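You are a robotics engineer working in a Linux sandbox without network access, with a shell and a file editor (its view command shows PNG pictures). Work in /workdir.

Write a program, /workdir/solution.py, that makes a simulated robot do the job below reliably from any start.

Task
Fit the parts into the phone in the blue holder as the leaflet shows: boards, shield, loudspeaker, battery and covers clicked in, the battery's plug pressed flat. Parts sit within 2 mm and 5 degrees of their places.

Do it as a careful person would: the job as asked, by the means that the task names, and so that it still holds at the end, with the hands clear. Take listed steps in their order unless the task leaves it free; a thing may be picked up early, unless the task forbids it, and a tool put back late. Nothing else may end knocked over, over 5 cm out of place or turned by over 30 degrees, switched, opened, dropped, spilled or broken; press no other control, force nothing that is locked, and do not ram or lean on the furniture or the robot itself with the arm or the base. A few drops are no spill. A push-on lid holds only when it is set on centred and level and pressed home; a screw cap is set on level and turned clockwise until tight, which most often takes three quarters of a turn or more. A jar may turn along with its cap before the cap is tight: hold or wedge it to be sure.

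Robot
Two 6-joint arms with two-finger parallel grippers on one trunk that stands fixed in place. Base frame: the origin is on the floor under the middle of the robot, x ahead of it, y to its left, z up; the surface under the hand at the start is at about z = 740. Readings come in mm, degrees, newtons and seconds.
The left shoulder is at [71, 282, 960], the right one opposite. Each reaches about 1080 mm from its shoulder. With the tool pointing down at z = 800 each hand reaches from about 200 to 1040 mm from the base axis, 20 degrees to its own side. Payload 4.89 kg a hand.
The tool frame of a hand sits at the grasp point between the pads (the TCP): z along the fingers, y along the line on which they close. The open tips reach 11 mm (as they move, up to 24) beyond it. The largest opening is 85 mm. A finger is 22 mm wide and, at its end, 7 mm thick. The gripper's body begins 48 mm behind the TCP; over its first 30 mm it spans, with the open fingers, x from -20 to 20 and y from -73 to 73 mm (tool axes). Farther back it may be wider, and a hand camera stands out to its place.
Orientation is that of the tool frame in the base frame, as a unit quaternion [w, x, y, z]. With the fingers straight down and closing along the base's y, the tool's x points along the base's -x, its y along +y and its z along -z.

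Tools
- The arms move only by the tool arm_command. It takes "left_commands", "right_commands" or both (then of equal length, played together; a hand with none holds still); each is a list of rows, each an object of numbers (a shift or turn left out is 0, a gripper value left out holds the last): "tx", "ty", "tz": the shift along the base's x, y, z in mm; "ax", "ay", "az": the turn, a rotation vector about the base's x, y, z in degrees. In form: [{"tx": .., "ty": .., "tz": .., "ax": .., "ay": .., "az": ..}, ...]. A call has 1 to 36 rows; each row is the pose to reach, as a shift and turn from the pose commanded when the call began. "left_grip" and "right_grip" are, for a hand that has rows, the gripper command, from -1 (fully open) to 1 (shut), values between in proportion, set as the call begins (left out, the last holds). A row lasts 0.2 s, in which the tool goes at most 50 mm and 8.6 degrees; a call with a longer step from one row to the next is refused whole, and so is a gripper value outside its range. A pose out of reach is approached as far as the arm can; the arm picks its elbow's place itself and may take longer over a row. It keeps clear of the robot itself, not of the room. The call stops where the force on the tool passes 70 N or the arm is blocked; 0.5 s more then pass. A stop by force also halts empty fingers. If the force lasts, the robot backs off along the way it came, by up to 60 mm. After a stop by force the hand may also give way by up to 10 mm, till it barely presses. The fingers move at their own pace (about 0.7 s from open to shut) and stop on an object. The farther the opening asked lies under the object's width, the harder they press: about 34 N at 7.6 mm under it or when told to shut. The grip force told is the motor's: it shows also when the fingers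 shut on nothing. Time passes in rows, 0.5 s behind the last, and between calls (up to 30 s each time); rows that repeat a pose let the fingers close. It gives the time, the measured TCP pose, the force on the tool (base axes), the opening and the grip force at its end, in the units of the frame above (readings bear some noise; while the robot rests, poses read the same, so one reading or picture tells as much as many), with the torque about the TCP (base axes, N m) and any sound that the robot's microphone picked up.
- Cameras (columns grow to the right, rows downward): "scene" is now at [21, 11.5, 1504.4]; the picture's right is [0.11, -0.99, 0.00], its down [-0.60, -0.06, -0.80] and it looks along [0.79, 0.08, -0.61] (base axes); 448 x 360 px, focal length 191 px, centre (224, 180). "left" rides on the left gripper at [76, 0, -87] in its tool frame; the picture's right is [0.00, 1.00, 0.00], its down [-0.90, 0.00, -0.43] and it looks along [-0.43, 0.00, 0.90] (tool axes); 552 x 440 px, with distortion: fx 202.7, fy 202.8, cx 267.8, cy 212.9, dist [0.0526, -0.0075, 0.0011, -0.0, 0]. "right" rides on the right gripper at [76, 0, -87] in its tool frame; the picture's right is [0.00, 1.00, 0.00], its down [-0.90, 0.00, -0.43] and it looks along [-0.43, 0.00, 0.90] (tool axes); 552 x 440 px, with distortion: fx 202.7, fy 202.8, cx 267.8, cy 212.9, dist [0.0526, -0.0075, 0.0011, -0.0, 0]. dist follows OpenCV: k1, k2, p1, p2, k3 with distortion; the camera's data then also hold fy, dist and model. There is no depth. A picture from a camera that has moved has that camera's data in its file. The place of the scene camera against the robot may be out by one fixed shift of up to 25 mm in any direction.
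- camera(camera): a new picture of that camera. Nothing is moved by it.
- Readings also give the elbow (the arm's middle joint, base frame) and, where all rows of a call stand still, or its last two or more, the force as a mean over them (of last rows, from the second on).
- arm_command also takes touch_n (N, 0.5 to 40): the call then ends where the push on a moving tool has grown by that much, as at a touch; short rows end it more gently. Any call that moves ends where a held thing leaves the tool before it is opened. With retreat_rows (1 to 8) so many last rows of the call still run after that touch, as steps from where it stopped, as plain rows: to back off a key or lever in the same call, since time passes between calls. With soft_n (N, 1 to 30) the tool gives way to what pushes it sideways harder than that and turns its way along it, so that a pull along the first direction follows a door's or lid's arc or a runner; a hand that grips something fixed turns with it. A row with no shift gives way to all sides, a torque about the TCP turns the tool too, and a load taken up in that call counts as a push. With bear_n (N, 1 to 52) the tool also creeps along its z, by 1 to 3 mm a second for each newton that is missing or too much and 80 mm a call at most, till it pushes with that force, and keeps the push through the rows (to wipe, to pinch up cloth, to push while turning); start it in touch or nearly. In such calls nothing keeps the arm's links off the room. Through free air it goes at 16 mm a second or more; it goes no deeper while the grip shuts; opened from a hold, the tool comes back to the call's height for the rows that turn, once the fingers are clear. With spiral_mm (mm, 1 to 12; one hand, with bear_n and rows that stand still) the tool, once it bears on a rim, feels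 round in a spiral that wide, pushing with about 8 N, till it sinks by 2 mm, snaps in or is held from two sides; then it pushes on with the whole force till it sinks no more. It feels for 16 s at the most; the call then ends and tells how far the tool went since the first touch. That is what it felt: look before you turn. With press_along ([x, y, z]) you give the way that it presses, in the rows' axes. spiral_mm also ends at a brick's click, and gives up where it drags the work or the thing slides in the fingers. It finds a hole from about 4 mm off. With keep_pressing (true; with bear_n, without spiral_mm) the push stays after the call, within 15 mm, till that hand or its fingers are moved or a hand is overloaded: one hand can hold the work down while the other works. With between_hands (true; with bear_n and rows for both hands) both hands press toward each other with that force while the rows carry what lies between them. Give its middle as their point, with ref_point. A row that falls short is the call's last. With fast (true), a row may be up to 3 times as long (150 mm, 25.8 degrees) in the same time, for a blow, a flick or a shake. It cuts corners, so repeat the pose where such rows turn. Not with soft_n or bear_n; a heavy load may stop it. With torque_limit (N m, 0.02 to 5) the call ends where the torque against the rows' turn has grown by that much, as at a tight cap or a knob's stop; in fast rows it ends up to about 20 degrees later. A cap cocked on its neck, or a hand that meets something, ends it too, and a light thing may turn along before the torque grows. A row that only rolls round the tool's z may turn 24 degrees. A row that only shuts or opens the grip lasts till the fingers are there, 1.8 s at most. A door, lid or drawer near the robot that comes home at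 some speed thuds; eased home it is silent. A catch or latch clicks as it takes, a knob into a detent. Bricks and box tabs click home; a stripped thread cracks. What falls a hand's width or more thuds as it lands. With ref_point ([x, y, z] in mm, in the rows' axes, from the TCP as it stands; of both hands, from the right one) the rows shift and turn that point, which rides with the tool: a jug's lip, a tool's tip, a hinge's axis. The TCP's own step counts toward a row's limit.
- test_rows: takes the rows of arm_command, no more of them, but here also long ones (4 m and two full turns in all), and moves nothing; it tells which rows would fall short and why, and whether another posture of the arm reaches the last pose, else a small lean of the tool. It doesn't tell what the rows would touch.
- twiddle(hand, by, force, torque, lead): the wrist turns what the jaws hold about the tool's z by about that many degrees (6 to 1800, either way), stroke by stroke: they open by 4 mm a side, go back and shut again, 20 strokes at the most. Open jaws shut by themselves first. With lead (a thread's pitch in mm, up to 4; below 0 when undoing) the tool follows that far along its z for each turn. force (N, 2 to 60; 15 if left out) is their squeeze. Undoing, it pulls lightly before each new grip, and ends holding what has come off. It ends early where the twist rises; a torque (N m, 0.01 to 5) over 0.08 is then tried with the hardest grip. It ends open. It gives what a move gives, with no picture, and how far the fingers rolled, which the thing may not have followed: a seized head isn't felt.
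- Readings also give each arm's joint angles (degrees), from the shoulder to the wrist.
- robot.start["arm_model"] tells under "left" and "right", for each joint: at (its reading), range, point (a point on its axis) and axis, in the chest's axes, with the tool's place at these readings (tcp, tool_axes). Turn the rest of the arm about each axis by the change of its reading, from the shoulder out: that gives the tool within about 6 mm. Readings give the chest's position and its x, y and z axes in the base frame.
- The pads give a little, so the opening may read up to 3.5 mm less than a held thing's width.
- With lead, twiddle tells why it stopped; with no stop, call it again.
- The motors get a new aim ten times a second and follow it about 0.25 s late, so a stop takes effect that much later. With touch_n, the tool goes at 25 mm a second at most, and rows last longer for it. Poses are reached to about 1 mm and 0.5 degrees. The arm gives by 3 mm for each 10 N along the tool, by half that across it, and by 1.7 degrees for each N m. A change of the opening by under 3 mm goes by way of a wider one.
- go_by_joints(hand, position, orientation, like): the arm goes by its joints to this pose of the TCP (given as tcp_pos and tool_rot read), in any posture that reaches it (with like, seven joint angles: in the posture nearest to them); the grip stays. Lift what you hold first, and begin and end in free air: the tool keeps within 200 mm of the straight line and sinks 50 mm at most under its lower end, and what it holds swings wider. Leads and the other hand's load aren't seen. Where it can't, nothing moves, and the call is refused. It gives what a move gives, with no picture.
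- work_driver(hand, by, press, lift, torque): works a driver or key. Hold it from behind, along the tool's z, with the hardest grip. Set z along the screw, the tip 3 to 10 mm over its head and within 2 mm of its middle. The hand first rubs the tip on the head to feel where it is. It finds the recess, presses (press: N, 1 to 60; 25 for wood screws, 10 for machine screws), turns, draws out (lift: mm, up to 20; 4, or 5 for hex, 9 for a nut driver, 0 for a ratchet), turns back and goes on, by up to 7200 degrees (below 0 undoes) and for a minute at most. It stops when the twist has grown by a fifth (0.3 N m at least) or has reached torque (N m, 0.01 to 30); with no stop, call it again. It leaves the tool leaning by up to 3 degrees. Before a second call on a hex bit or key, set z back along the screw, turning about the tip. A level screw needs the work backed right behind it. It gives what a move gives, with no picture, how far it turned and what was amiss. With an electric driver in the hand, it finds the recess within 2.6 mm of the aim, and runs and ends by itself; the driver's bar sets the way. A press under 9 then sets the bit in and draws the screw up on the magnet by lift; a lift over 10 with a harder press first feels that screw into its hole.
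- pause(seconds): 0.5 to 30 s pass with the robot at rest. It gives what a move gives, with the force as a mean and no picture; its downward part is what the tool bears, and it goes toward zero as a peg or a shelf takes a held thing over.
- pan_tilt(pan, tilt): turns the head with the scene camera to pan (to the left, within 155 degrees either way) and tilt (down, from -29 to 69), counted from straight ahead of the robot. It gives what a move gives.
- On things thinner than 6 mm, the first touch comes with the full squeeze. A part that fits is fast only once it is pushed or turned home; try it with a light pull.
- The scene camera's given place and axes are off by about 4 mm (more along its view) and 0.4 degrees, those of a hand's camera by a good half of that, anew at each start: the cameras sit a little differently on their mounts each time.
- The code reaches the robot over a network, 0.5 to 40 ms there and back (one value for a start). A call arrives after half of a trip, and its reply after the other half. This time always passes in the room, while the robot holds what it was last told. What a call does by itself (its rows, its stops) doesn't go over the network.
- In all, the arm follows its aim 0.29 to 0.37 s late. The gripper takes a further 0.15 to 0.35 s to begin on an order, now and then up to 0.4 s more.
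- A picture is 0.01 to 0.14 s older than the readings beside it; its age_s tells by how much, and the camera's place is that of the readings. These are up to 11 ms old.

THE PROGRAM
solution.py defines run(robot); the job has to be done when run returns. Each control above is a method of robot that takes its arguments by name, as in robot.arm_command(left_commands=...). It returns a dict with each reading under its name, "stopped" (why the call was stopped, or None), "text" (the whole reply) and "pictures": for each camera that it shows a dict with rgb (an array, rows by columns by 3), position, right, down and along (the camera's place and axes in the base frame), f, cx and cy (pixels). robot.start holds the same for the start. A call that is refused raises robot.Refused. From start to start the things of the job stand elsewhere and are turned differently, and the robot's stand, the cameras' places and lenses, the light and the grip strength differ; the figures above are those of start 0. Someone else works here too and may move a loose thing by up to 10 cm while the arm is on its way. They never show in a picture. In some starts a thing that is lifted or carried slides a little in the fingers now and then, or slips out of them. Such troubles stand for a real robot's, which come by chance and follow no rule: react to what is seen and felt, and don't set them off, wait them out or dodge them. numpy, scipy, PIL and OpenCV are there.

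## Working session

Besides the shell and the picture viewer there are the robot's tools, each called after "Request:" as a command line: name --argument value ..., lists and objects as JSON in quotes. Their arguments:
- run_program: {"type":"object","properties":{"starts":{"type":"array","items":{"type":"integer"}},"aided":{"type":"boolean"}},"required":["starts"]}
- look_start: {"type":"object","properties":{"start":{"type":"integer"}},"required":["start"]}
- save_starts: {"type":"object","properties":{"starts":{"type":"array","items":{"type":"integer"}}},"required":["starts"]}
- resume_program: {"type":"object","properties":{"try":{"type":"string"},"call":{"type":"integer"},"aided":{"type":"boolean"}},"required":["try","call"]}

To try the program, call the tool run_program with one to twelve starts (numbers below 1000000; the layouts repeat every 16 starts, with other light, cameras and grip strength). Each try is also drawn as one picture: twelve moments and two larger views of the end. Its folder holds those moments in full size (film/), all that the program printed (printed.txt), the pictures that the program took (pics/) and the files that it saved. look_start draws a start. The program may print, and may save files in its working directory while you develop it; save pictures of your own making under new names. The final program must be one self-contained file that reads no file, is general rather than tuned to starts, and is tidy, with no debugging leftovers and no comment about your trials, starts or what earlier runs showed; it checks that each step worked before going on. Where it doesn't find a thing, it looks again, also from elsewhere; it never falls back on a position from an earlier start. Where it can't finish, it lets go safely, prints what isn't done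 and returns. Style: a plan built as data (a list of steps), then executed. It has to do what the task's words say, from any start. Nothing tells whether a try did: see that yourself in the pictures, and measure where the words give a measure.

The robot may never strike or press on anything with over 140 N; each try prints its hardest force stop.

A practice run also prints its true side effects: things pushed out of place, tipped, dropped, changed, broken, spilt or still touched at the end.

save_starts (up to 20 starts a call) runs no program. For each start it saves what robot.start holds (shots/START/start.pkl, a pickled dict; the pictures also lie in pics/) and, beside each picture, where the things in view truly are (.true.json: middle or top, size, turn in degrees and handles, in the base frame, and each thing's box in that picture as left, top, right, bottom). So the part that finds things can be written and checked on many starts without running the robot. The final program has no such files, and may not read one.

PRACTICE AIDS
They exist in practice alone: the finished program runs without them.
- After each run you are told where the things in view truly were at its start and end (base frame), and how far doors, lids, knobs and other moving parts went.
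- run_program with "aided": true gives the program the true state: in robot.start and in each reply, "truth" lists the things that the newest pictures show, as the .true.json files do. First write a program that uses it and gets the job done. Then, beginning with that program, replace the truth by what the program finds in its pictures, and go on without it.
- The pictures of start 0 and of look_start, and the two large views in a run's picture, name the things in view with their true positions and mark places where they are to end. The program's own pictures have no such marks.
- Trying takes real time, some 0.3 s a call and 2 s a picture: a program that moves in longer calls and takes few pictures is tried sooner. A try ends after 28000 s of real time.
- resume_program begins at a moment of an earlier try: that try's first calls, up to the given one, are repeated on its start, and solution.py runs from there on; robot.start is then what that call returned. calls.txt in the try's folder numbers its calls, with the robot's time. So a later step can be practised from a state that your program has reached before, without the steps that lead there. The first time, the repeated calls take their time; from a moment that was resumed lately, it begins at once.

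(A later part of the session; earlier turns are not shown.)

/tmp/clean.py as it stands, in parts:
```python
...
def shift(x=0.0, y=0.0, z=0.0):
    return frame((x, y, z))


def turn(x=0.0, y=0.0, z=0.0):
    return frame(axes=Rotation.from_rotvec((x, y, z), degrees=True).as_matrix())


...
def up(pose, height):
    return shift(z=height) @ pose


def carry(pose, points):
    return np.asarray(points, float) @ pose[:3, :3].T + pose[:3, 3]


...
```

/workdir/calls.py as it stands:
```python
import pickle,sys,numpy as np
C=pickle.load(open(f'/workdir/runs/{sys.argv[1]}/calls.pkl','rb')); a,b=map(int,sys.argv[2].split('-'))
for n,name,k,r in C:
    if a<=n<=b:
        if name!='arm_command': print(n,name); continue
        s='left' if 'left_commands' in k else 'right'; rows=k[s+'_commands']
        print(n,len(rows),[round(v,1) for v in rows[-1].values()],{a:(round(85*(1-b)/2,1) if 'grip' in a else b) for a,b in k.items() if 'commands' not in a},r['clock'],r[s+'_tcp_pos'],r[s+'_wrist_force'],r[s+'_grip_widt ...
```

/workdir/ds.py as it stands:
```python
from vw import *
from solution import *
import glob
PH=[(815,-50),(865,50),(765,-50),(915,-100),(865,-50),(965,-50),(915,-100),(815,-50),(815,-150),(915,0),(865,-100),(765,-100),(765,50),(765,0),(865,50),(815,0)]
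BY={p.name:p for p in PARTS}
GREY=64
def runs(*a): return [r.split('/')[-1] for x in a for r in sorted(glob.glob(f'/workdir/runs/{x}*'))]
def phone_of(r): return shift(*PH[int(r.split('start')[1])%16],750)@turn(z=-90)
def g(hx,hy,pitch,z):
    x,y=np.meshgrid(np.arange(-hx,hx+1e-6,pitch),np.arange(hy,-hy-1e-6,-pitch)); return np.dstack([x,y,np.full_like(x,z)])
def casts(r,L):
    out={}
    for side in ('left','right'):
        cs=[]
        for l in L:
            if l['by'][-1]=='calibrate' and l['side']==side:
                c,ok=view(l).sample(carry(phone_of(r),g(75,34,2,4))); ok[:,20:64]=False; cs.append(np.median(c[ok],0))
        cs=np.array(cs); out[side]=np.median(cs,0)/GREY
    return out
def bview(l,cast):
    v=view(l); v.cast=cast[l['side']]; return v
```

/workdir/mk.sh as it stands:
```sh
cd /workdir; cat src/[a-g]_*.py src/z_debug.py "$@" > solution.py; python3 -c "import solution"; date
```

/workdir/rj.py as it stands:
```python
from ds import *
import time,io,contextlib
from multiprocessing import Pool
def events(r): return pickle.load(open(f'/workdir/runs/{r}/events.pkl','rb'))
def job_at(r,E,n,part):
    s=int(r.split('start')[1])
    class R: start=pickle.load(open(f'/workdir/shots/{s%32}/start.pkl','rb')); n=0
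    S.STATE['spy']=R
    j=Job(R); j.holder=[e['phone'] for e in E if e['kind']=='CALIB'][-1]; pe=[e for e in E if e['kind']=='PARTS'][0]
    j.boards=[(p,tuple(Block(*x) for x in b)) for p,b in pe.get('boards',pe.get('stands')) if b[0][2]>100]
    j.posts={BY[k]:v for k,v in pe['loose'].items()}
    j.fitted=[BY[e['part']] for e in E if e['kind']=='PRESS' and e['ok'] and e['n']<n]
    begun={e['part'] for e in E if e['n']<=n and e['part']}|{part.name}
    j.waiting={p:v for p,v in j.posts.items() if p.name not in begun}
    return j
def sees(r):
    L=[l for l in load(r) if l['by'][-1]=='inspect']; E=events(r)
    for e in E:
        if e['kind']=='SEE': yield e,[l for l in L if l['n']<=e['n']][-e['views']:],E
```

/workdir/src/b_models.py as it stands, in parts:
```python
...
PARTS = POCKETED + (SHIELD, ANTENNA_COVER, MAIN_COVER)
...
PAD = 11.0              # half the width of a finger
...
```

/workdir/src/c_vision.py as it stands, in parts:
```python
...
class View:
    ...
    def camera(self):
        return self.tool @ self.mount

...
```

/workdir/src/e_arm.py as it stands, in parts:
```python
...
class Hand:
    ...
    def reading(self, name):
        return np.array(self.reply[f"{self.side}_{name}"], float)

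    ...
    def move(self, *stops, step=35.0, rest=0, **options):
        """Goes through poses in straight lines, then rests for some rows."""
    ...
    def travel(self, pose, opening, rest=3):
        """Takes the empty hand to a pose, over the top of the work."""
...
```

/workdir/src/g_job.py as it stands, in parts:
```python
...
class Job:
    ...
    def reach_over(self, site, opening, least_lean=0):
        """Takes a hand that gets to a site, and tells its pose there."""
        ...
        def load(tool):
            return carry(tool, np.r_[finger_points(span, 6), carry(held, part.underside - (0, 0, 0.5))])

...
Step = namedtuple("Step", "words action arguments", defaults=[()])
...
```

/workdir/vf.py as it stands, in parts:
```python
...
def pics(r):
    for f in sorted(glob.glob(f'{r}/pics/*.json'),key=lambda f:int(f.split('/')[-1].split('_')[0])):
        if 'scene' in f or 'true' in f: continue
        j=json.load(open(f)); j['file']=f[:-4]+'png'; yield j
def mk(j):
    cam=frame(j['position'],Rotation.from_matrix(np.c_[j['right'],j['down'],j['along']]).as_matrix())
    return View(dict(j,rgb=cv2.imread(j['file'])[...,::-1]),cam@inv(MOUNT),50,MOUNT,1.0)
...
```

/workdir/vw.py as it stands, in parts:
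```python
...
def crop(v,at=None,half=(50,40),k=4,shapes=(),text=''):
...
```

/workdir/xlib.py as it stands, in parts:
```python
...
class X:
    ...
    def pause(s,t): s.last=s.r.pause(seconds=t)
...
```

View /workdir/pics/v105d.png

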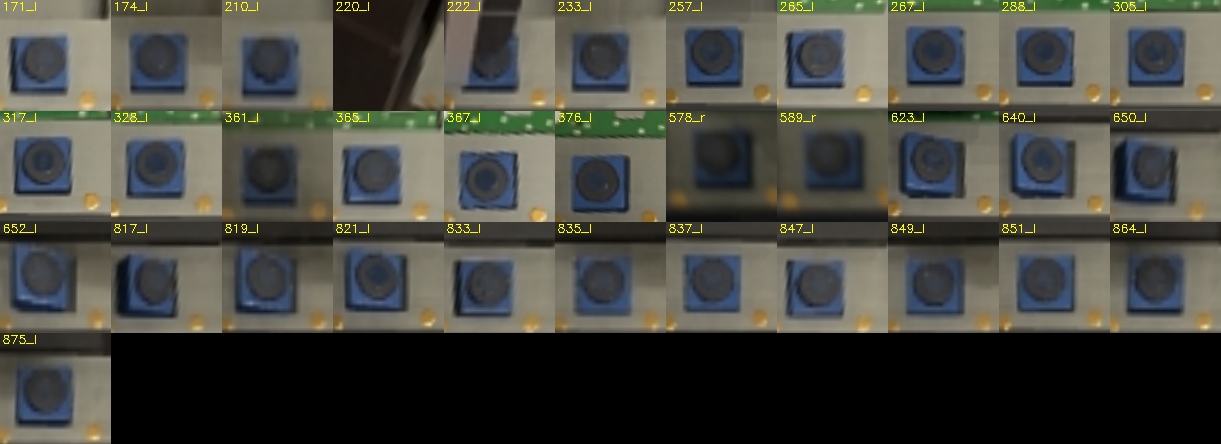

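```bash
cd /workdir && cp solution.py old/clean_028.py && cp -r src old/src8 && sed -n '552,570p' runs/028_start105/calls.txt | tr '\n' ';' && cat > solution.py <<'E'
def run(robot):
    s = robot.start
    print(s['clock'], s['right_tcp_pos'], s['right_tool_rot'], s['right_wrist_force'], s.get('heard'))
    seen = {}
    for cam in ('right', 'scene'):
        for t in robot.camera(camera=cam).get('truth') or []: seen[t['name']] = t
    for n, t in seen.items():
        if any(k in n for k in ('camera', 'earp', 'plug', 'frame')): print(n, t.get('centre'), t.get('yaw'), t.get('tilt'))
E
```

```text
552 852.5 s camera;553 854.6 s arm_command;554 854.7 s camera;555 856.5 s arm_command;556 858.4 s arm_command;557 859.9 s arm_command;558 861.2 s arm_command;559 863.7 s arm_command;560 865.0 s arm_command;561 866.3 s arm_command;562 867.6 s arm_command;563 868.9 s arm_command;564 870.1 s arm_command;565 871.2 s arm_command;566 873.1 s arm_command;567 874.6 s arm_command;568 874.6 s camera;569 878.4 s arm_command;570 878.4 s camera;
```

Request:
resume_program --try "028_start105" --call 560 --aided true

```text
start 105: the program ran to its end; ended at 865 s after 2 calls; force stops 0; side effects: none; picture: runs/029_start105/film.png
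truly, at the start (base frame, mm): main camera middle [786.0, 235.0, 755.0], turned -74.0 degrees; wide camera middle [835.0, 306.0, 755.0], turned -88.0 degrees; front camera middle [797.0, 178.0, 754.0], turned -76.0 degrees; earpiece middle [776.0, 296.0, 754.0], turned -85.0 degrees; main board middle [845.0, 249.0, 754.0], turned -77.0 degrees; copper shield can middle [856.0, 188.0, 752.0], turned -84.0 degrees; charging board middle [924.0, -224.0, 754.0], turned -72.0 degrees; loudspeaker box middle [911.0, -171.0, 754.0], turned -83.0 degrees; yellow-edged phone battery middle [823.0, -230.0, 754.0], turned -75.0 degrees; main board cover middle [911.0, 287.0, 752.0], turned -83.0 degrees; white antenna cover middle [938.0, -281.0, 752.0], turned -73.0 degrees; knurled ring nut middle [770.0, 415.0, 747.0], turned -90.0 degrees; steel heater tube middle [845.0, 405.0, 789.0], turned -90.0 degrees; new heater middle [905.0, 405.0, 782.0], turned -90.0 degrees; heater stand middle [905.0, 405.0, 753.0], turned -90.0 degrees; small parts board middle [857.0, 247.0, 746.0], turned -80.0 degrees
truly, at the end (base frame, mm): main camera middle [889.0, 72.0, 757.0], turned -89.0 degrees; wide camera middle [889.0, 52.0, 757.0], turned -89.0 degrees; front camera middle [939.0, 74.0, 755.0], turned -90.0 degrees; earpiece middle [918.0, 75.0, 755.0], turned -90.0 degrees; main board middle [923.0, 53.0, 755.0], turned -90.0 degrees; copper shield can middle [925.0, 57.0, 757.0], turned -90.0 degrees; loudspeaker box middle [893.0, -66.0, 756.0], turned -90.0 degrees; yellow-edged phone battery middle [915.0, -9.0, 755.0], turned -90.0 degrees; main board cover middle [911.0, 287.0, 752.0], turned -83.0 degrees; white antenna cover middle [927.0, -66.0, 757.0],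 turned -90.0 degrees; small parts board middle [857.0, 247.0, 746.0], turned -80.0 degrees; new heater middle [905.0, 405.0, 782.0], turned -90.0 degrees; heater stand middle [905.0, 405.0, 753.0], turned -90.0 degrees; burnt heater middle [965.0, 405.0, 782.0], turned -90.0 degrees; steel heater tube middle [845.0, 405.0, 789.0], turned -90.0 degrees; knurled ring nut middle [770.0, 415.0, 747.0], turned -90.0 degrees
865.0 [542.6, -440.7, 988.9] [0.002, -0.002, 1.0, 0.002] [-0.1, 0.5, 0.0] None
main camera [889.0, 72.0, 757.0] -89.0 14
wide camera [889.0, 52.0, 757.0] -89.0 18
front camera [939.0, 74.0, 755.0] -90.0 0
earpiece [918.0, 75.0, 755.0] -90.0 0
```

```bash
cd /workdir && sed -n '534,552p' runs/028_start105/calls.txt | sed 's/ s arm_command//' | tr '\n' ';'; python3 - <<'E'
import pickle
E=pickle.load(open('runs/024_start73/events.pkl','rb'))
print([(e['n'],e['kind']) for e in E if e['kind']=='PLUG' or e['part'] and 'batt' in e['part']])
n=[e['n'] for e in E if e['kind']=='PLUG'][0]
import os; os.system(f'python3 calls.py 024_start73 {n-9}-{n}')
E
```

```text
534 816.1;535 816.1 s camera;536 817.0;537 819.1;538 819.2 s camera;539 821.0;540 822.9;541 824.4;542 827.2;543 828.9;544 830.5;545 831.4;546 833.5;547 840.0;548 842.1;549 846.3;550 849.2;551 852.5;552 852.5 s camera;520 1 [0.0, 0.0, 5.8, -0.0, 0.0, -0.0] {} 813.7 [916.5, -9.1, 799.8] [0.8, -0.4, 0.0] 85.1 0.1  
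521 5 [1.5, -0.0, -1.2, 0.0, -8.0, 0.0] {'right_grip': 0.0} 815.3 [918.1, -9.7, 798.2] [0.2, -0.3, 0.3] 0.0 35.9  
522 4 [-0.1, 0.1, -8.1, -0.0, 0.0, 0.0] {} 816.8 [917.8, -8.7, 789.5] [0.3, -0.2, -0.4] 0.0 35.8  
523 13 [0.0, 0.0, -9.0, -0.0, 0.0, 0.0] {'touch_n': 2.0} 819.7 [917.6, -8.8, 784.0] [-0.2, -0.3, 1.3] 0.0 35.9 stopped in row 12 (right hand): the force on the tool changed by as mu snap
524 5 [0.0, 0.0, -3.0, -0.0, 0.0, 0.0] {} 821.4 [917.6, -8.8, 783.9] [0.2, 0.5, 4.7] 0.0 34.2  
525 5 [0.0, 0.0, 12.7, 0.0, 0.0, 0.0] {} 823.0 [917.6, -8.8, 793.0] [0.3, -0.7, -0.1] 0.0 36.0  
526 1 [0.0, 0.0, 5.8, -0.0, 0.0, 0.0] {} 823.9 [917.5, -9.7, 799.3] [-0.4, 0.0, -0.3] 0.0 36.1  
527 7 [6.6, 44.1, 3.7, 0.0, -2.0, 0.0] {'right_grip': 0.0} 826.0 [923.8, 35.2, 803.3] [0.0, 0.5, 0.1] 0.0 35.5  
528 29 [-0.0, 7.9, -24.3, 0.0, 0.0, -0.0] {} 832.4 [923.5, 43.4, 783.1] [-0.8, -1.0, 5.9] 0.0 35.4  thud
529 7 [0.0, 0.0, 19.0, 0.0, 0.0, 0.0] {} 834.5 [924.7, 42.8, 797.3] [-0.1, 0.5, 0.8] 0.0 35.6  
[(499, 'SEE'), (499, 'GRASP'), (508, 'HELD'), (510, 'SUNK'), (519, 'SEE'), (525, 'PRESS'), (529, 'PLUG')]
```

Request:
resume_program --try "028_start105" --call 545 --aided true

```text
start 105: the program ran to its end; ended at 832 s after 2 calls; force stops 0; side effects: none; picture: runs/030_start105/film.png
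truly, at the start (base frame, mm): main camera middle [786.0, 235.0, 755.0], turned -74.0 degrees; wide camera middle [835.0, 306.0, 755.0], turned -88.0 degrees; front camera middle [797.0, 178.0, 754.0], turned -76.0 degrees; earpiece middle [776.0, 296.0, 754.0], turned -85.0 degrees; main board middle [845.0, 249.0, 754.0], turned -77.0 degrees; copper shield can middle [856.0, 188.0, 752.0], turned -84.0 degrees; charging board middle [924.0, -224.0, 754.0], turned -72.0 degrees; loudspeaker box middle [911.0, -171.0, 754.0], turned -83.0 degrees; yellow-edged phone battery middle [823.0, -230.0, 754.0], turned -75.0 degrees; main board cover middle [911.0, 287.0, 752.0], turned -83.0 degrees; white antenna cover middle [938.0, -281.0, 752.0], turned -73.0 degrees; knurled ring nut middle [770.0, 415.0, 747.0], turned -90.0 degrees; steel heater tube middle [845.0, 405.0, 789.0], turned -90.0 degrees; new heater middle [905.0, 405.0, 782.0], turned -90.0 degrees; heater stand middle [905.0, 405.0, 753.0], turned -90.0 degrees; small parts board middle [857.0, 247.0, 746.0], turned -80.0 degrees
truly, at the end (base frame, mm): main camera middle [889.0, 70.0, 756.0], turned -90.0 degrees; wide camera middle [889.0, 51.0, 756.0], turned -89.0 degrees; front camera middle [938.0, 74.0, 755.0], turned -90.0 degrees; earpiece middle [917.0, 75.0, 755.0], turned -90.0 degrees; main board middle [922.0, 53.0, 755.0], turned -90.0 degrees; copper shield can middle [924.0, 57.0, 757.0], turned -90.0 degrees; loudspeaker box middle [893.0, -66.0, 756.0], turned -89.0 degrees; yellow-edged phone battery middle [915.0, -9.0, 755.0], turned -90.0 degrees; main board cover middle [911.0, 287.0, 752.0], turned -83.0 degrees; white antenna cover middle [927.0, -66.0, 757.0],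 turned -90.0 degrees; empty phone frame middle [915.0, 0.0, 754.0], turned -90.0 degrees; battery ribbon plug middle [923.0, 38.0, 762.0], turned to 45.0 degrees (shut 0.0, open 70.0); phone leaflet middle [1124.0, -52.0, 873.0], turned -88.0 degrees; battery parts board middle [880.0, -235.0, 746.0], turned -77.0 degrees; small parts board middle [857.0, 247.0, 746.0], turned -80.0 degrees; knurled ring nut middle [770.0, 415.0, 747.0], turned -90.0 degrees
truly, parts that move: battery ribbon plug turns from 0 (shut) to 70 (open) degrees: 45 at the start, 45 to 45 on the way, 45 at the end
831.4 [916.9, -8.7, 800.2] [0.173, 0.001, 0.985, 0.001] [0.1, 0.3, -0.4] None
main camera [889.0, 70.0, 756.0] -90.0 0
wide camera [889.0, 51.0, 756.0] -89.0 0
front camera [938.0, 74.0, 755.0] -90.0 0
earpiece [917.0, 75.0, 755.0] -90.0 0
empty phone frame [915.0, 0.0, 754.0] -90.0 0
battery ribbon plug [923.0, 38.0, 762.0] None None
```

```bash
cd /workdir && cat > x_plug.py <<'E'

def state(j, tag=''):
    h = j.hand; f = h.reading('wrist_force'); tip = carry(inv(j.holder) @ h.pose, (PAD, 0, 24.1)); heard = h.reply.get('heard')
    T = {t['name']: t for c in ('right',) for t in h.robot.camera(camera=c).get('truth') or []}
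    p = T.get('battery ribbon plug', {})
    print(tag, tip.round(1), f, heard or '', {k: v for k, v in p.items() if k in ('centre', 'turned_to', 'at', 'joint', 'angle')}, [(T[n]['centre'][1:], T[n]['tilt']) for n in ('main camera', 'wide camera') if n in T])
def trial(j):
    j.holder = shift(915, 0, 750) @ turn(z=-90); j.hand = hand = j.hands[1]
    print([t for t in j.hand.robot.start['truth'] if 'plug' in t['name']] if j.hand.robot.start.get('truth') else '')
    def site(angle):
        return j.holder @ shift(-31, 7.5, 7.5) @ turn(y=angle) @ shift(-12) @ turn(y=-angle) @ turn(z=90)
    flat = j.reach_over(site(0), 0, 20)
    at = lambda a: site(a) @ inv(site(0)) @ flat
    hand.travel(up(at(70), 8), 0, rest=4)
    for a in (70, 62, 55, 48, 41, 34, 27, 20, 13, 6, 0):
        hand.move(at(a), step=1.2, rest=3); state(j, a)
    hand.move(up(flat, -5), step=1.2, rest=3); state(j, 'push')
    hand.move(up(flat, 14), step=3); state(j, 'up')
PLAN = [Step('plug', trial)]
E
sh mk.sh x_plug.py; python3 - <<'E'
from rj import *
for r in runs('020','022','024'):
    E=events(r); n=[e['n'] for e in E if e['kind']=='PLUG']
    if not n: continue
    L=load(r); a=[l for l in L if l['n']<n[0]][-1]['truth']; b=[l for l in L if l['n']>n[0]][3]['truth']
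    print(r[-2:],' '.join(f"{b[p.name]['centre'][1]-a[p.name]['centre'][1]:+.0f}/{b[p.name]['yaw']-a[p.name]['yaw']:+.0f}/{b[p.name]['tilt']}" for p in PARTS[:5]).replace('+0','0'),end=' | ')
E
```

```text
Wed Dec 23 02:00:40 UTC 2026
16 0/0/180 0/0/0 0/0/0 0/0/180 0/0/0 | 17 0/0/0 0/0/0 0/0/0 +1/0/0 0/0/0 | 19 0/0/0 0/0/0 0/-1/90 0/0/0 0/0/0 | 20 0/0/0 -1/0/0 -1/0/0 0/0/0 0/0/0 | 23 0/0/0 0/0/0 0/0/0 0/0/0 0/0/0 | 27 0/0/0 0/0/90 0/0/0 0/0/0 0/0/0 | 48 0/0/0 0/0/0 0/+1/0 0/0/0 +1/0/0 | 50 0/0/0 0/0/0 0/0/0 0/0/0 0/0/0 | 51 0/0/0 0/0/0 0/0/0 0/0/0 0/0/0 | 53 0/0/0 0/0/0 0/0/0 0/0/0 +1/0/0 | 54 0/0/0 0/0/0 -1/0/0 0/0/0 -1/0/0 | 56 0/0/0 0/0/37 0/0/0 0/0/0 0/0/0 | 57 +1/0/0 0/0/0 0/0/0 0/0/0 0/0/0 | 59 +1/0/0 0/0/0 +1/0/0 0/0/0 +1/0/0 | 60 -1/0/0 0/0/0 0/0/0 -1/0/0 -1/0/0 | 61 -1/0/0 -1/0/0 0/0/0 -1/0/0 -1/0/0 | 62 0/0/0 0/0/0 0/0/0 0/0/0 +1/0/0 | 63 0/0/0 0/0/0 0/0/0 0/0/0 0/0/0 | 65 0/0/0 0/0/0 0/0/0 0/0/0 0/0/0 | 66 0/0/0 0/0/0 0/0/0 0/0/0 0/0/0 | 67 0/0/0 0/0/0 -1/0/0 -1/0/0 0/0/0 | 68 -1/0/0 0/0/0 0/0/0 0/0/0 0/0/0 | 69 -1/0/0 0/+1/0 -1/0/0 -1/0/0 0/0/0 | 70 0/0/0 0/0/0 0/0/0 -1/0/0 0/0/0 | 71 +1/0/0 0/0/0 0/0/0 0/0/0 0/0/0 | 72 0/0/0 0/0/0 0/0/0 0/0/0 0/0/0 | 73 0/0/0 0/0/0 0/0/0 0/0/0 0/0/0 | 74 -1/0/0 0/0/0 -1/0/0 -1/0/0 0/0/0 | 76 0/0/0 0/0/0 0/0/0 +1/0/0 0/0/0 | 85 0/+1/0 0/0/0 0/+1/0 0/0/0 0/0/0 | 
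```

Request:
resume_program --try "028_start105" --call 545 --aided true

```text
start 105: the program ran to its end; ended at 863 s after 29 calls; force stops 0; side effects: none; picture: runs/031_start105/film.png
truly, at the start (base frame, mm): main camera middle [786.0, 235.0, 755.0], turned -74.0 degrees; wide camera middle [835.0, 306.0, 755.0], turned -88.0 degrees; front camera middle [797.0, 178.0, 754.0], turned -76.0 degrees; earpiece middle [776.0, 296.0, 754.0], turned -85.0 degrees; main board middle [845.0, 249.0, 754.0], turned -77.0 degrees; copper shield can middle [856.0, 188.0, 752.0], turned -84.0 degrees; charging board middle [924.0, -224.0, 754.0], turned -72.0 degrees; loudspeaker box middle [911.0, -171.0, 754.0], turned -83.0 degrees; yellow-edged phone battery middle [823.0, -230.0, 754.0], turned -75.0 degrees; main board cover middle [911.0, 287.0, 752.0], turned -83.0 degrees; white antenna cover middle [938.0, -281.0, 752.0], turned -73.0 degrees; knurled ring nut middle [770.0, 415.0, 747.0], turned -90.0 degrees; steel heater tube middle [845.0, 405.0, 789.0], turned -90.0 degrees; new heater middle [905.0, 405.0, 782.0], turned -90.0 degrees; heater stand middle [905.0, 405.0, 753.0], turned -90.0 degrees; small parts board middle [857.0, 247.0, 746.0], turned -80.0 degrees
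truly, at the end (base frame, mm): main camera middle [889.0, 70.0, 756.0], turned -90.0 degrees; wide camera middle [889.0, 51.0, 756.0], turned -89.0 degrees; main board middle [922.0, 53.0, 755.0], turned -90.0 degrees; copper shield can middle [924.0, 57.0, 757.0], turned -90.0 degrees; loudspeaker box middle [893.0, -66.0, 756.0], turned -89.0 degrees; yellow-edged phone battery middle [915.0, -9.0, 755.0], turned -90.0 degrees; main board cover middle [911.0, 287.0, 752.0], turned -83.0 degrees; white antenna cover middle [927.0, -66.0, 757.0], turned -90.0 degrees; knurled ring nut middle [770.0, 415.0, 747.0], turned -90.0 degrees; steel heater tube middle [845.0, 405.0, 789.0], turned -90.0 degrees; new heater middle [905.0, 405.0, 782.0], turned -90.0 degrees; heater stand middle [905.0, 405.0, 753.0], turned -90.0 degrees; small parts board middle [857.0, 247.0, 746.0], turned -80.0 degrees
truly, parts that move: battery ribbon plug turns from 0 (shut) to 70 (open) degrees: 45 at the start, -2 to 45 on the way, -1.5 at the end
```

```bash
cd /workdir && grep -a -v '^$' runs/031_start105/printed.txt | cut -c1-330; python3 - <<'E'
from rj import *
L=load('031_start105'); print(len(L))
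import vf,cv2
P=[j for j in vf.pics('runs/031_start105') if 'right' in j['file']][-13:]
T=[crop(vf.mk(j),np.array([922.5,40,760]),(30,22),4) for j in P]
while len(T)%7: T.append(T[0]*0)
cv2.imwrite('pics/plug2.png',np.vstack([np.hstack(T[i:i+7]) for i in range(0,len(T),7)]))
E
```

```text
[{'name': 'battery ribbon plug', 'centre': [923.0, 38.0, 762.0], 'handles': [[923.0, 39.0, 764.0]], 'moves': 'turns', 'axis': [1.0, 0.0, 0.0], 'pivot': [923.0, 33.0, 757.0], 'now': 45.0, 'shut_open': [0.0, 70.0]}]
70 [-34.5   7.5  18.3] [0.3 0.3 0.3]  {'centre': [923.0, 38.0, 762.0]} [([70.0, 756.0], 0), ([51.0, 756.0], 0)]
62 [-36.1   7.8  17.8] [-0.6  0.6  0.8]  {'centre': [923.0, 38.0, 762.0]} [([70.0, 756.0], 0), ([51.0, 756.0], 0)]
55 [-37.1   7.8  17.7] [ 0.3 -0.3  0.4]  {'centre': [923.0, 38.0, 762.0]} [([70.0, 756.0], 0), ([51.0, 756.0], 0)]
48 [-38.1   7.7  16.1] [ 0.3  0.5 -0.9]  {'centre': [923.0, 38.0, 762.0]} [([70.0, 756.0], 0), ([51.0, 756.0], 0)]
41 [-39.2   7.9  15.1] [-0.5 -0.1  0.5]  {'centre': [923.0, 38.0, 762.0]} [([70.0, 756.0], 0), ([51.0, 756.0], 0)]
34 [-40.3   8.   14.2] [-0.3 -0.9  0.3]  {'centre': [923.0, 39.0, 762.0]} [([70.0, 756.0], 0), ([51.0, 756.0], 0)]
27 [-41.2   8.   12.1] [ 0.3  0.4 -1.4]  {'centre': [923.0, 40.0, 760.0]} [([70.0, 756.0], 0), ([51.0, 756.0], 0)]
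20 [-42.    7.4  10.8] [-0.1  0.3  0.1]  {'centre': [923.0, 40.0, 759.0]} [([70.0, 756.0], 0), ([51.0, 756.0], 0)]
13 [-41.8   7.5   9.7] [-0.5  0.   0.2]  {'centre': [923.0, 40.0, 759.0]} [([70.0, 756.0], 0), ([51.0, 756.0], 0)]
6 [-42.    7.5   8.7] [0.  1.2 0. ]  {'centre': [923.0, 40.0, 758.0]} [([70.0, 756.0], 0), ([51.0, 756.0], 0)]
   # 22 ['heard: thud']
0 [-41.9   7.4   6.8] [0.2 0.  0.7] thud {'centre': [923.0, 40.0, 757.0]} [([70.0, 756.0], 0), ([51.0, 756.0], 0)]
push [-41.9   7.5   6.3] [-1.  -0.5  7.4]  {'centre': [923.0, 40.0, 756.0]} [([70.0, 756.0], 0), ([51.0, 756.0], 0)]
up [-42.    7.4  21.2] [-0.5  0.5  1.4]  {'centre': [923.0, 40.0, 757.0]} [([70.0, 756.0], 0), ([51.0, 756.0], 0)]
All parts are fitted and the plug is flat.
real 46 cpu 0
0
```

View /workdir/pics/plug2.png

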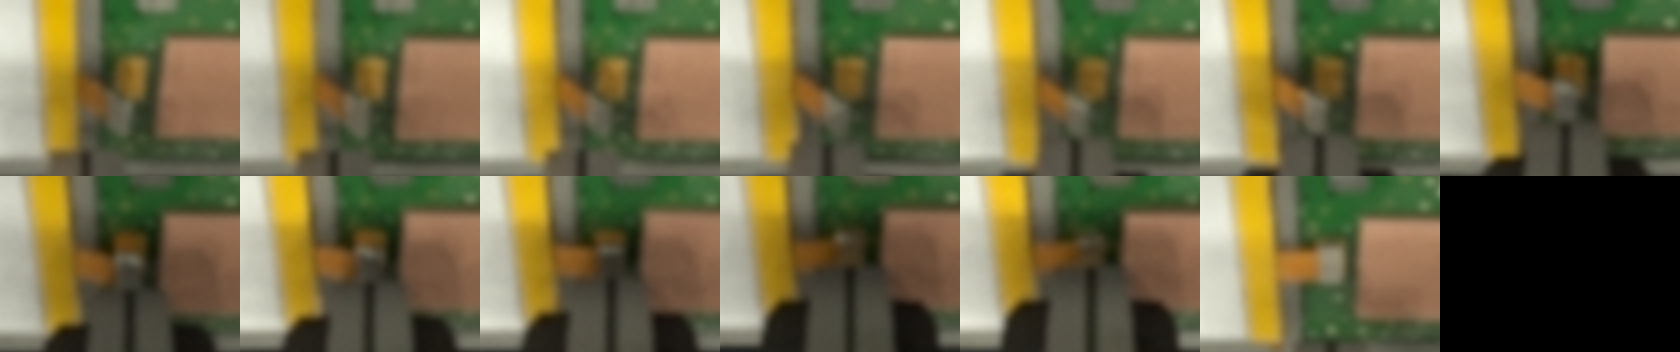

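```bash
cd /workdir && cp runs/030_start105/solution.py solution.py && head -3 solution.py
```

```text
def run(robot):
    s = robot.start
    print(s['clock'], s['right_tcp_pos'], s['right_tool_rot'], s['right_wrist_force'], s.get('heard'))
```

Request:
resume_program --try "028_start105" --call 547 --aided true

```text
start 105: the program ran to its end; ended at 840 s after 2 calls; force stops 0; side effects: ph shield is still touched; ph plug is still touched; picture: runs/032_start105/film.png
truly, at the start (base frame, mm): main camera middle [786.0, 235.0, 755.0], turned -74.0 degrees; wide camera middle [835.0, 306.0, 755.0], turned -88.0 degrees; front camera middle [797.0, 178.0, 754.0], turned -76.0 degrees; earpiece middle [776.0, 296.0, 754.0], turned -85.0 degrees; main board middle [845.0, 249.0, 754.0], turned -77.0 degrees; copper shield can middle [856.0, 188.0, 752.0], turned -84.0 degrees; charging board middle [924.0, -224.0, 754.0], turned -72.0 degrees; loudspeaker box middle [911.0, -171.0, 754.0], turned -83.0 degrees; yellow-edged phone battery middle [823.0, -230.0, 754.0], turned -75.0 degrees; main board cover middle [911.0, 287.0, 752.0], turned -83.0 degrees; white antenna cover middle [938.0, -281.0, 752.0], turned -73.0 degrees; knurled ring nut middle [770.0, 415.0, 747.0], turned -90.0 degrees; steel heater tube middle [845.0, 405.0, 789.0], turned -90.0 degrees; new heater middle [905.0, 405.0, 782.0], turned -90.0 degrees; heater stand middle [905.0, 405.0, 753.0], turned -90.0 degrees; small parts board middle [857.0, 247.0, 746.0], turned -80.0 degrees
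truly, at the end (base frame, mm): main camera middle [889.0, 69.0, 756.0], turned -90.0 degrees; wide camera middle [889.0, 51.0, 756.0], turned -89.0 degrees; front camera middle [939.0, 74.0, 755.0], turned -90.0 degrees; earpiece middle [918.0, 75.0, 755.0], turned -90.0 degrees; main board middle [923.0, 53.0, 755.0], turned -90.0 degrees; copper shield can middle [925.0, 57.0, 757.0], turned -90.0 degrees; charging board middle [920.0, -66.0, 755.0], turned -90.0 degrees; loudspeaker box middle [893.0, -66.0, 756.0], turned -90.0 degrees; yellow-edged phone battery middle [915.0, -9.0, 755.0], turned -90.0 degrees; main board cover middle [911.0, 287.0, 752.0], turned -83.0 degrees; white antenna cover middle [927.0, -66.0, 757.0], turned -90.0 degrees; battery ribbon plug middle [923.0, 40.0, 757.0], turned to -2.0 degrees (shut 0.0, open 70.0); empty phone frame middle [915.0, 0.0, 754.0], turned -90.0 degrees; phone leaflet middle [1124.0, -52.0, 873.0], turned -88.0 degrees; small parts board middle [857.0, 247.0, 746.0], turned -80.0 degrees; battery parts board middle [880.0, -235.0, 746.0], turned -77.0 degrees
truly, parts that move: battery ribbon plug turns from 0 (shut) to 70 (open) degrees: 45 at the start, -2 to 45 on the way, -2 at the end
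840.0 [924.1, 42.9, 782.9] [0.192, 0.001, 0.981, 0.001] [-1.1, -0.1, 6.2] thud
main camera [889.0, 69.0, 756.0] -90.0 0
wide camera [889.0, 51.0, 756.0] -89.0 0
front camera [939.0, 74.0, 755.0] -90.0 0
earpiece [918.0, 75.0, 755.0] -90.0 0
battery ribbon plug [923.0, 40.0, 757.0] None None
empty phone frame [915.0, 0.0, 754.0] -90.0 0
```

```bash
cd /workdir && cat > solution.py <<'E'
def show(robot, s):
    seen = {t['name']: t for cam in ('right', 'scene') for t in robot.camera(camera=cam).get('truth') or []}
    print(s['clock'], s['right_tcp_pos'], s['right_wrist_force'], s.get('heard'), [(n[:6], t.get('centre'), t.get('tilt', t.get('now'))) for n, t in seen.items() if any(k in n for k in ('main cam', 'wide', 'plug', 'frame'))])
def run(robot):
    show(robot, robot.arm_command(right_commands=[dict(tz=19 * (i + 1) / 7) for i in range(7)]))
    show(robot, robot.arm_command(right_commands=[dict(tz=20 * (i + 1), tx=-7 * (i + 1)) for i in range(2)]))
    for k in range(3): show(robot, robot.pause(seconds=10))
E
```

```text
(no output)
```

Request:
resume_program --try "028_start105" --call 547 --aided true

```text
start 105: the program ran to its end; ended at 875 s after 15 calls; force stops 0; side effects: none; picture: runs/033_start105/film.png
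truly, at the start (base frame, mm): main camera middle [786.0, 235.0, 755.0], turned -74.0 degrees; wide camera middle [835.0, 306.0, 755.0], turned -88.0 degrees; front camera middle [797.0, 178.0, 754.0], turned -76.0 degrees; earpiece middle [776.0, 296.0, 754.0], turned -85.0 degrees; main board middle [845.0, 249.0, 754.0], turned -77.0 degrees; copper shield can middle [856.0, 188.0, 752.0], turned -84.0 degrees; charging board middle [924.0, -224.0, 754.0], turned -72.0 degrees; loudspeaker box middle [911.0, -171.0, 754.0], turned -83.0 degrees; yellow-edged phone battery middle [823.0, -230.0, 754.0], turned -75.0 degrees; main board cover middle [911.0, 287.0, 752.0], turned -83.0 degrees; white antenna cover middle [938.0, -281.0, 752.0], turned -73.0 degrees; knurled ring nut middle [770.0, 415.0, 747.0], turned -90.0 degrees; steel heater tube middle [845.0, 405.0, 789.0], turned -90.0 degrees; new heater middle [905.0, 405.0, 782.0], turned -90.0 degrees; heater stand middle [905.0, 405.0, 753.0], turned -90.0 degrees; small parts board middle [857.0, 247.0, 746.0], turned -80.0 degrees
truly, at the end (base frame, mm): main camera middle [889.0, 70.0, 756.0], turned -90.0 degrees; wide camera middle [889.0, 52.0, 757.0], turned -90.0 degrees; front camera middle [939.0, 74.0, 755.0], turned -90.0 degrees; earpiece middle [918.0, 75.0, 755.0], turned -90.0 degrees; main board middle [923.0, 53.0, 755.0], turned -90.0 degrees; copper shield can middle [925.0, 57.0, 757.0], turned -90.0 degrees; charging board middle [920.0, -66.0, 755.0], turned -90.0 degrees; loudspeaker box middle [893.0, -66.0, 756.0], turned -90.0 degrees; yellow-edged phone battery middle [915.0, -9.0, 755.0], turned -90.0 degrees; main board cover middle [911.0, 287.0, 752.0], turned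 -83.0 degrees; white antenna cover middle [927.0, -66.0, 757.0], turned -90.0 degrees; battery ribbon plug middle [923.0, 40.0, 757.0], turned to 1.7 degrees (shut 0.0, open 70.0); empty phone frame middle [915.0, 0.0, 754.0], turned -90.0 degrees; phone leaflet middle [1124.0, -52.0, 873.0], turned -88.0 degrees; small parts board middle [857.0, 247.0, 746.0], turned -80.0 degrees; battery parts board middle [880.0, -235.0, 746.0], turned -77.0 degrees
truly, parts that move: battery ribbon plug turns from 0 (shut) to 70 (open) degrees: 45 at the start, -2 to 45 on the way, 1.7 at the end
842.1 [924.8, 42.5, 798.1] [-0.4, 0.6, 0.1] None [('main c', [889.0, 70.0, 756.0], 0), ('wide c', [889.0, 52.0, 757.0], 17), ('batter', [923.0, 40.0, 757.0], 1.7), ('empty ', [915.0, 0.0, 754.0], 0)]
843.3 [910.0, 43.3, 838.6] [-0.1, 0.0, -0.4] None [('main c', [889.0, 70.0, 756.0], 0), ('wide c', [889.0, 52.0, 757.0], 17), ('batter', [923.0, 40.0, 757.0], 1.7), ('empty ', [915.0, 0.0, 754.0], 0)]
853.9 [910.0, 43.4, 838.7] [0.4, -0.4, 0.9] None [('main c', [889.0, 70.0, 756.0], 0), ('wide c', [889.0, 52.0, 757.0], 17), ('batter', [923.0, 40.0, 757.0], 1.7), ('empty ', [915.0, 0.0, 754.0], 0)]
864.5 [909.9, 43.4, 838.7] [-0.7, -0.9, 1.0] None [('main c', [889.0, 70.0, 756.0], 0), ('wide c', [889.0, 52.0, 757.0], 17), ('batter', [923.0, 40.0, 757.0], 1.7), ('empty ', [915.0, 0.0, 754.0], 0)]
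875.1 [910.0, 43.3, 838.7] [0.2, 0.9, 0.7] None [('main c', [889.0, 70.0, 756.0], 0), ('wide c', [889.0, 52.0, 757.0], 17), ('batter', [923.0, 40.0, 757.0], 1.7), ('empty ', [915.0, 0.0, 754.0], 0)]
```

```bash
cd /workdir && python3 - <<'E'
s=open('solution.py').read()
s=s[:s.index('def run')]+'''def run(robot):
    for k in range(9): show(robot, robot.arm_command(right_commands=[dict(tz=0.5), dict(tz=1), dict(tz=1), dict(tz=1)]))
'''
s=s.replace("[(n[:6], t.get('centre'), t.get('tilt', t.get('now')))","[t.get('tilt', t.get('now'))")
open('solution.py','w').write(s)
E
```

```text
(no output)
```

Request:
resume_program --try "028_start105" --call 547 --aided true

```text
start 105: the program ran to its end; ended at 854 s after 27 calls; force stops 0; side effects: none; picture: runs/034_start105/film.png
truly, at the start (base frame, mm): main camera middle [786.0, 235.0, 755.0], turned -74.0 degrees; wide camera middle [835.0, 306.0, 755.0], turned -88.0 degrees; front camera middle [797.0, 178.0, 754.0], turned -76.0 degrees; earpiece middle [776.0, 296.0, 754.0], turned -85.0 degrees; main board middle [845.0, 249.0, 754.0], turned -77.0 degrees; copper shield can middle [856.0, 188.0, 752.0], turned -84.0 degrees; charging board middle [924.0, -224.0, 754.0], turned -72.0 degrees; loudspeaker box middle [911.0, -171.0, 754.0], turned -83.0 degrees; yellow-edged phone battery middle [823.0, -230.0, 754.0], turned -75.0 degrees; main board cover middle [911.0, 287.0, 752.0], turned -83.0 degrees; white antenna cover middle [938.0, -281.0, 752.0], turned -73.0 degrees; knurled ring nut middle [770.0, 415.0, 747.0], turned -90.0 degrees; steel heater tube middle [845.0, 405.0, 789.0], turned -90.0 degrees; new heater middle [905.0, 405.0, 782.0], turned -90.0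 degrees; heater stand middle [905.0, 405.0, 753.0], turned -90.0 degrees; small parts board middle [857.0, 247.0, 746.0], turned -80.0 degrees
truly, at the end (base frame, mm): main camera middle [889.0, 70.0, 756.0], turned -90.0 degrees; wide camera middle [889.0, 51.0, 756.0], turned -89.0 degrees; front camera middle [938.0, 74.0, 755.0], turned -90.0 degrees; earpiece middle [917.0, 75.0, 755.0], turned -90.0 degrees; main board middle [922.0, 53.0, 755.0], turned -90.0 degrees; copper shield can middle [924.0, 57.0, 757.0], turned -90.0 degrees; charging board middle [920.0, -66.0, 755.0], turned -90.0 degrees; loudspeaker box middle [893.0, -66.0, 756.0], turned -89.0 degrees; yellow-edged phone battery middle [915.0, -9.0, 755.0], turned -90.0 degrees; main board cover middle [911.0, 287.0, 752.0], turned -83.0 degrees; white antenna cover middle [927.0, -66.0, 757.0], turned -90.0 degrees; battery ribbon plug middle [923.0, 40.0, 757.0], turned to -2.0 degrees (shut 0.0, open 70.0); empty phone frame middle [915.0, 0.0, 754.0], turned -90.0 degrees; phone leaflet middle [1124.0, -52.0, 873.0], turned -88.0 degrees; small parts board middle [857.0, 247.0, 746.0], turned -80.0 degrees; battery parts board middle [880.0, -235.0, 746.0], turned -77.0 degrees
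truly, parts that move: battery ribbon plug turns from 0 (shut) to 70 (open) degrees: 45 at the start, -2 to 45 on the way, -2 at the end
841.5 [924.1, 42.9, 782.9] [-1.4, -0.8, 5.8] None [0, 0, -2.0, 0]
843.1 [924.1, 42.9, 782.9] [0.0, 0.0, 4.3] None [0, 0, -2.0, 0]
844.6 [923.4, 42.8, 783.0] [0.3, -0.2, 3.2] None [0, 0, -2.0, 0]
846.2 [923.4, 42.8, 783.2] [-0.3, -0.9, 1.7] None [0, 0, -2.0, 0]
847.7 [923.4, 42.9, 784.3] [-0.2, 0.7, -0.3] None [0, 0, -2.0, 0]
849.3 [923.4, 42.6, 785.3] [0.2, 0.4, -0.3] None [0, 0, -2.0, 0]
850.9 [923.5, 42.4, 786.2] [0.0, -0.5, 0.9] None [0, 0, -2.0, 0]
852.4 [923.3, 42.5, 787.3] [0.0, -0.6, 0.1] None [0, 0, -2.0, 0]
854.0 [923.4, 42.6, 788.5] [-0.2, 0.4, 0.6] None [0, 0, -2.0, 0]
```

```bash
cd /workdir && cat > x_plug.py <<'E'

def state(j):
    T = {t['name']: t for c in ('right', 'scene') for t in j.hand.robot.r.camera(camera=c).get('truth') or []}
    return f"{T['battery ribbon plug']['now']}" + ''.join(f" {p.name[0]}{T[p.name]['tilt']}" for p in PARTS[:4] if T.get(p.name, {}).get('tilt'))
def trial(j):
    rng = np.random.default_rng(1); j.hand = hand = j.hands[1]
    hand.aim = up(hand.aim, -4.3); hand.move(up(hand.aim, 7), step=1); hand.move(up(hand.aim, 12), step=3); print('first', state(j))
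    for step in (0.6, 1, 3):
        out = []
        for k in range(10):
            j.holder = shift(915, 0, 750) @ shift(*rng.normal(0, 0.4, 2)) @ turn(z=-90)
            flat = j.reach_over(j.holder @ shift(-43, 7.5, 7.5) @ turn(z=90), 0, 20)
            hand.travel(up(flat, 8), 0); hand.move(up(flat, -5), step=1.2, rest=3)
            if step < 3: hand.move(up(flat, 2), step=step)
            hand.move(up(flat, 14), step=3); out.append(state(j))
        print(step, ' | '.join(out))
PLAN = [Step('plug', trial)]
E
sh mk.sh x_plug.py
```

```text
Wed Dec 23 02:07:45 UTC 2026
```

Request:
resume_program --try "028_start105" --call 547 --aided true

```text
start 105: the program ran to its end; ended at 1136 s after 206 calls; force stops 0; side effects: none; picture: runs/035_start105/film.png
truly, at the start (base frame, mm): main camera middle [786.0, 235.0, 755.0], turned -74.0 degrees; wide camera middle [835.0, 306.0, 755.0], turned -88.0 degrees; front camera middle [797.0, 178.0, 754.0], turned -76.0 degrees; earpiece middle [776.0, 296.0, 754.0], turned -85.0 degrees; main board middle [845.0, 249.0, 754.0], turned -77.0 degrees; copper shield can middle [856.0, 188.0, 752.0], turned -84.0 degrees; charging board middle [924.0, -224.0, 754.0], turned -72.0 degrees; loudspeaker box middle [911.0, -171.0, 754.0], turned -83.0 degrees; yellow-edged phone battery middle [823.0, -230.0, 754.0], turned -75.0 degrees; main board cover middle [911.0, 287.0, 752.0], turned -83.0 degrees; white antenna cover middle [938.0, -281.0, 752.0], turned -73.0 degrees; knurled ring nut middle [770.0, 415.0, 747.0], turned -90.0 degrees; steel heater tube middle [845.0, 405.0, 789.0], turned -90.0 degrees; new heater middle [905.0, 405.0, 782.0], turned -90.0 degrees; heater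 stand middle [905.0, 405.0, 753.0], turned -90.0 degrees; small parts board middle [857.0, 247.0, 746.0], turned -80.0 degrees
truly, at the end (base frame, mm): main camera middle [889.0, 74.0, 758.0], turned -93.0 degrees; wide camera middle [889.0, 54.0, 757.0], turned -90.0 degrees; main board middle [923.0, 53.0, 755.0], turned -90.0 degrees; copper shield can middle [925.0, 57.0, 757.0], turned -90.0 degrees; loudspeaker box middle [893.0, -66.0, 756.0], turned -90.0 degrees; yellow-edged phone battery middle [915.0, -9.0, 755.0], turned -90.0 degrees; main board cover middle [911.0, 287.0, 752.0], turned -83.0 degrees; white antenna cover middle [927.0, -66.0, 757.0], turned -90.0 degrees; knurled ring nut middle [770.0, 415.0, 747.0], turned -90.0 degrees; steel heater tube middle [845.0, 405.0, 789.0], turned -90.0 degrees; new heater middle [905.0, 405.0, 782.0], turned -90.0 degrees; heater stand middle [905.0, 405.0, 753.0], turned -90.0 degrees; small parts board middle [857.0, 247.0, 746.0], turned -80.0 degrees
truly, parts that move: battery ribbon plug turns from 0 (shut) to 70 (open) degrees: 45 at the start, -2 to 45 on the way, -2 at the end
```

```bash
cd /workdir && grep -a -v '^$' runs/035_start105/printed.txt | grep -v thud | cut -c1-330; grep -a -c thud runs/035_start105/printed.txt
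```

```text
first 1.1
0.6 -2.0 | -2.0 | -2.0 | -1.8 | -2.0 | -2.0 | -2.0 | -2.0 | -2.0 | -2.0
1 -2.0 | -2.0 | -2.0 | -2.0 | -2.0 | -2.0 | -2.0 | -2.0 | -2.0 | 1.1
3 1.5 w22 m28 | -2.0 w22 m28 | -2.0 w22 m28 | -2.0 w22 m27 | -1.7 w22 m27 | -2.0 w22 m27 | -2.0 w22 m27 | -2.0 w22 m26 | -2.0 w21 m26 | -2.0 w21 m26
All parts are fitted and the plug is flat.
real 345 cpu 1
0
```

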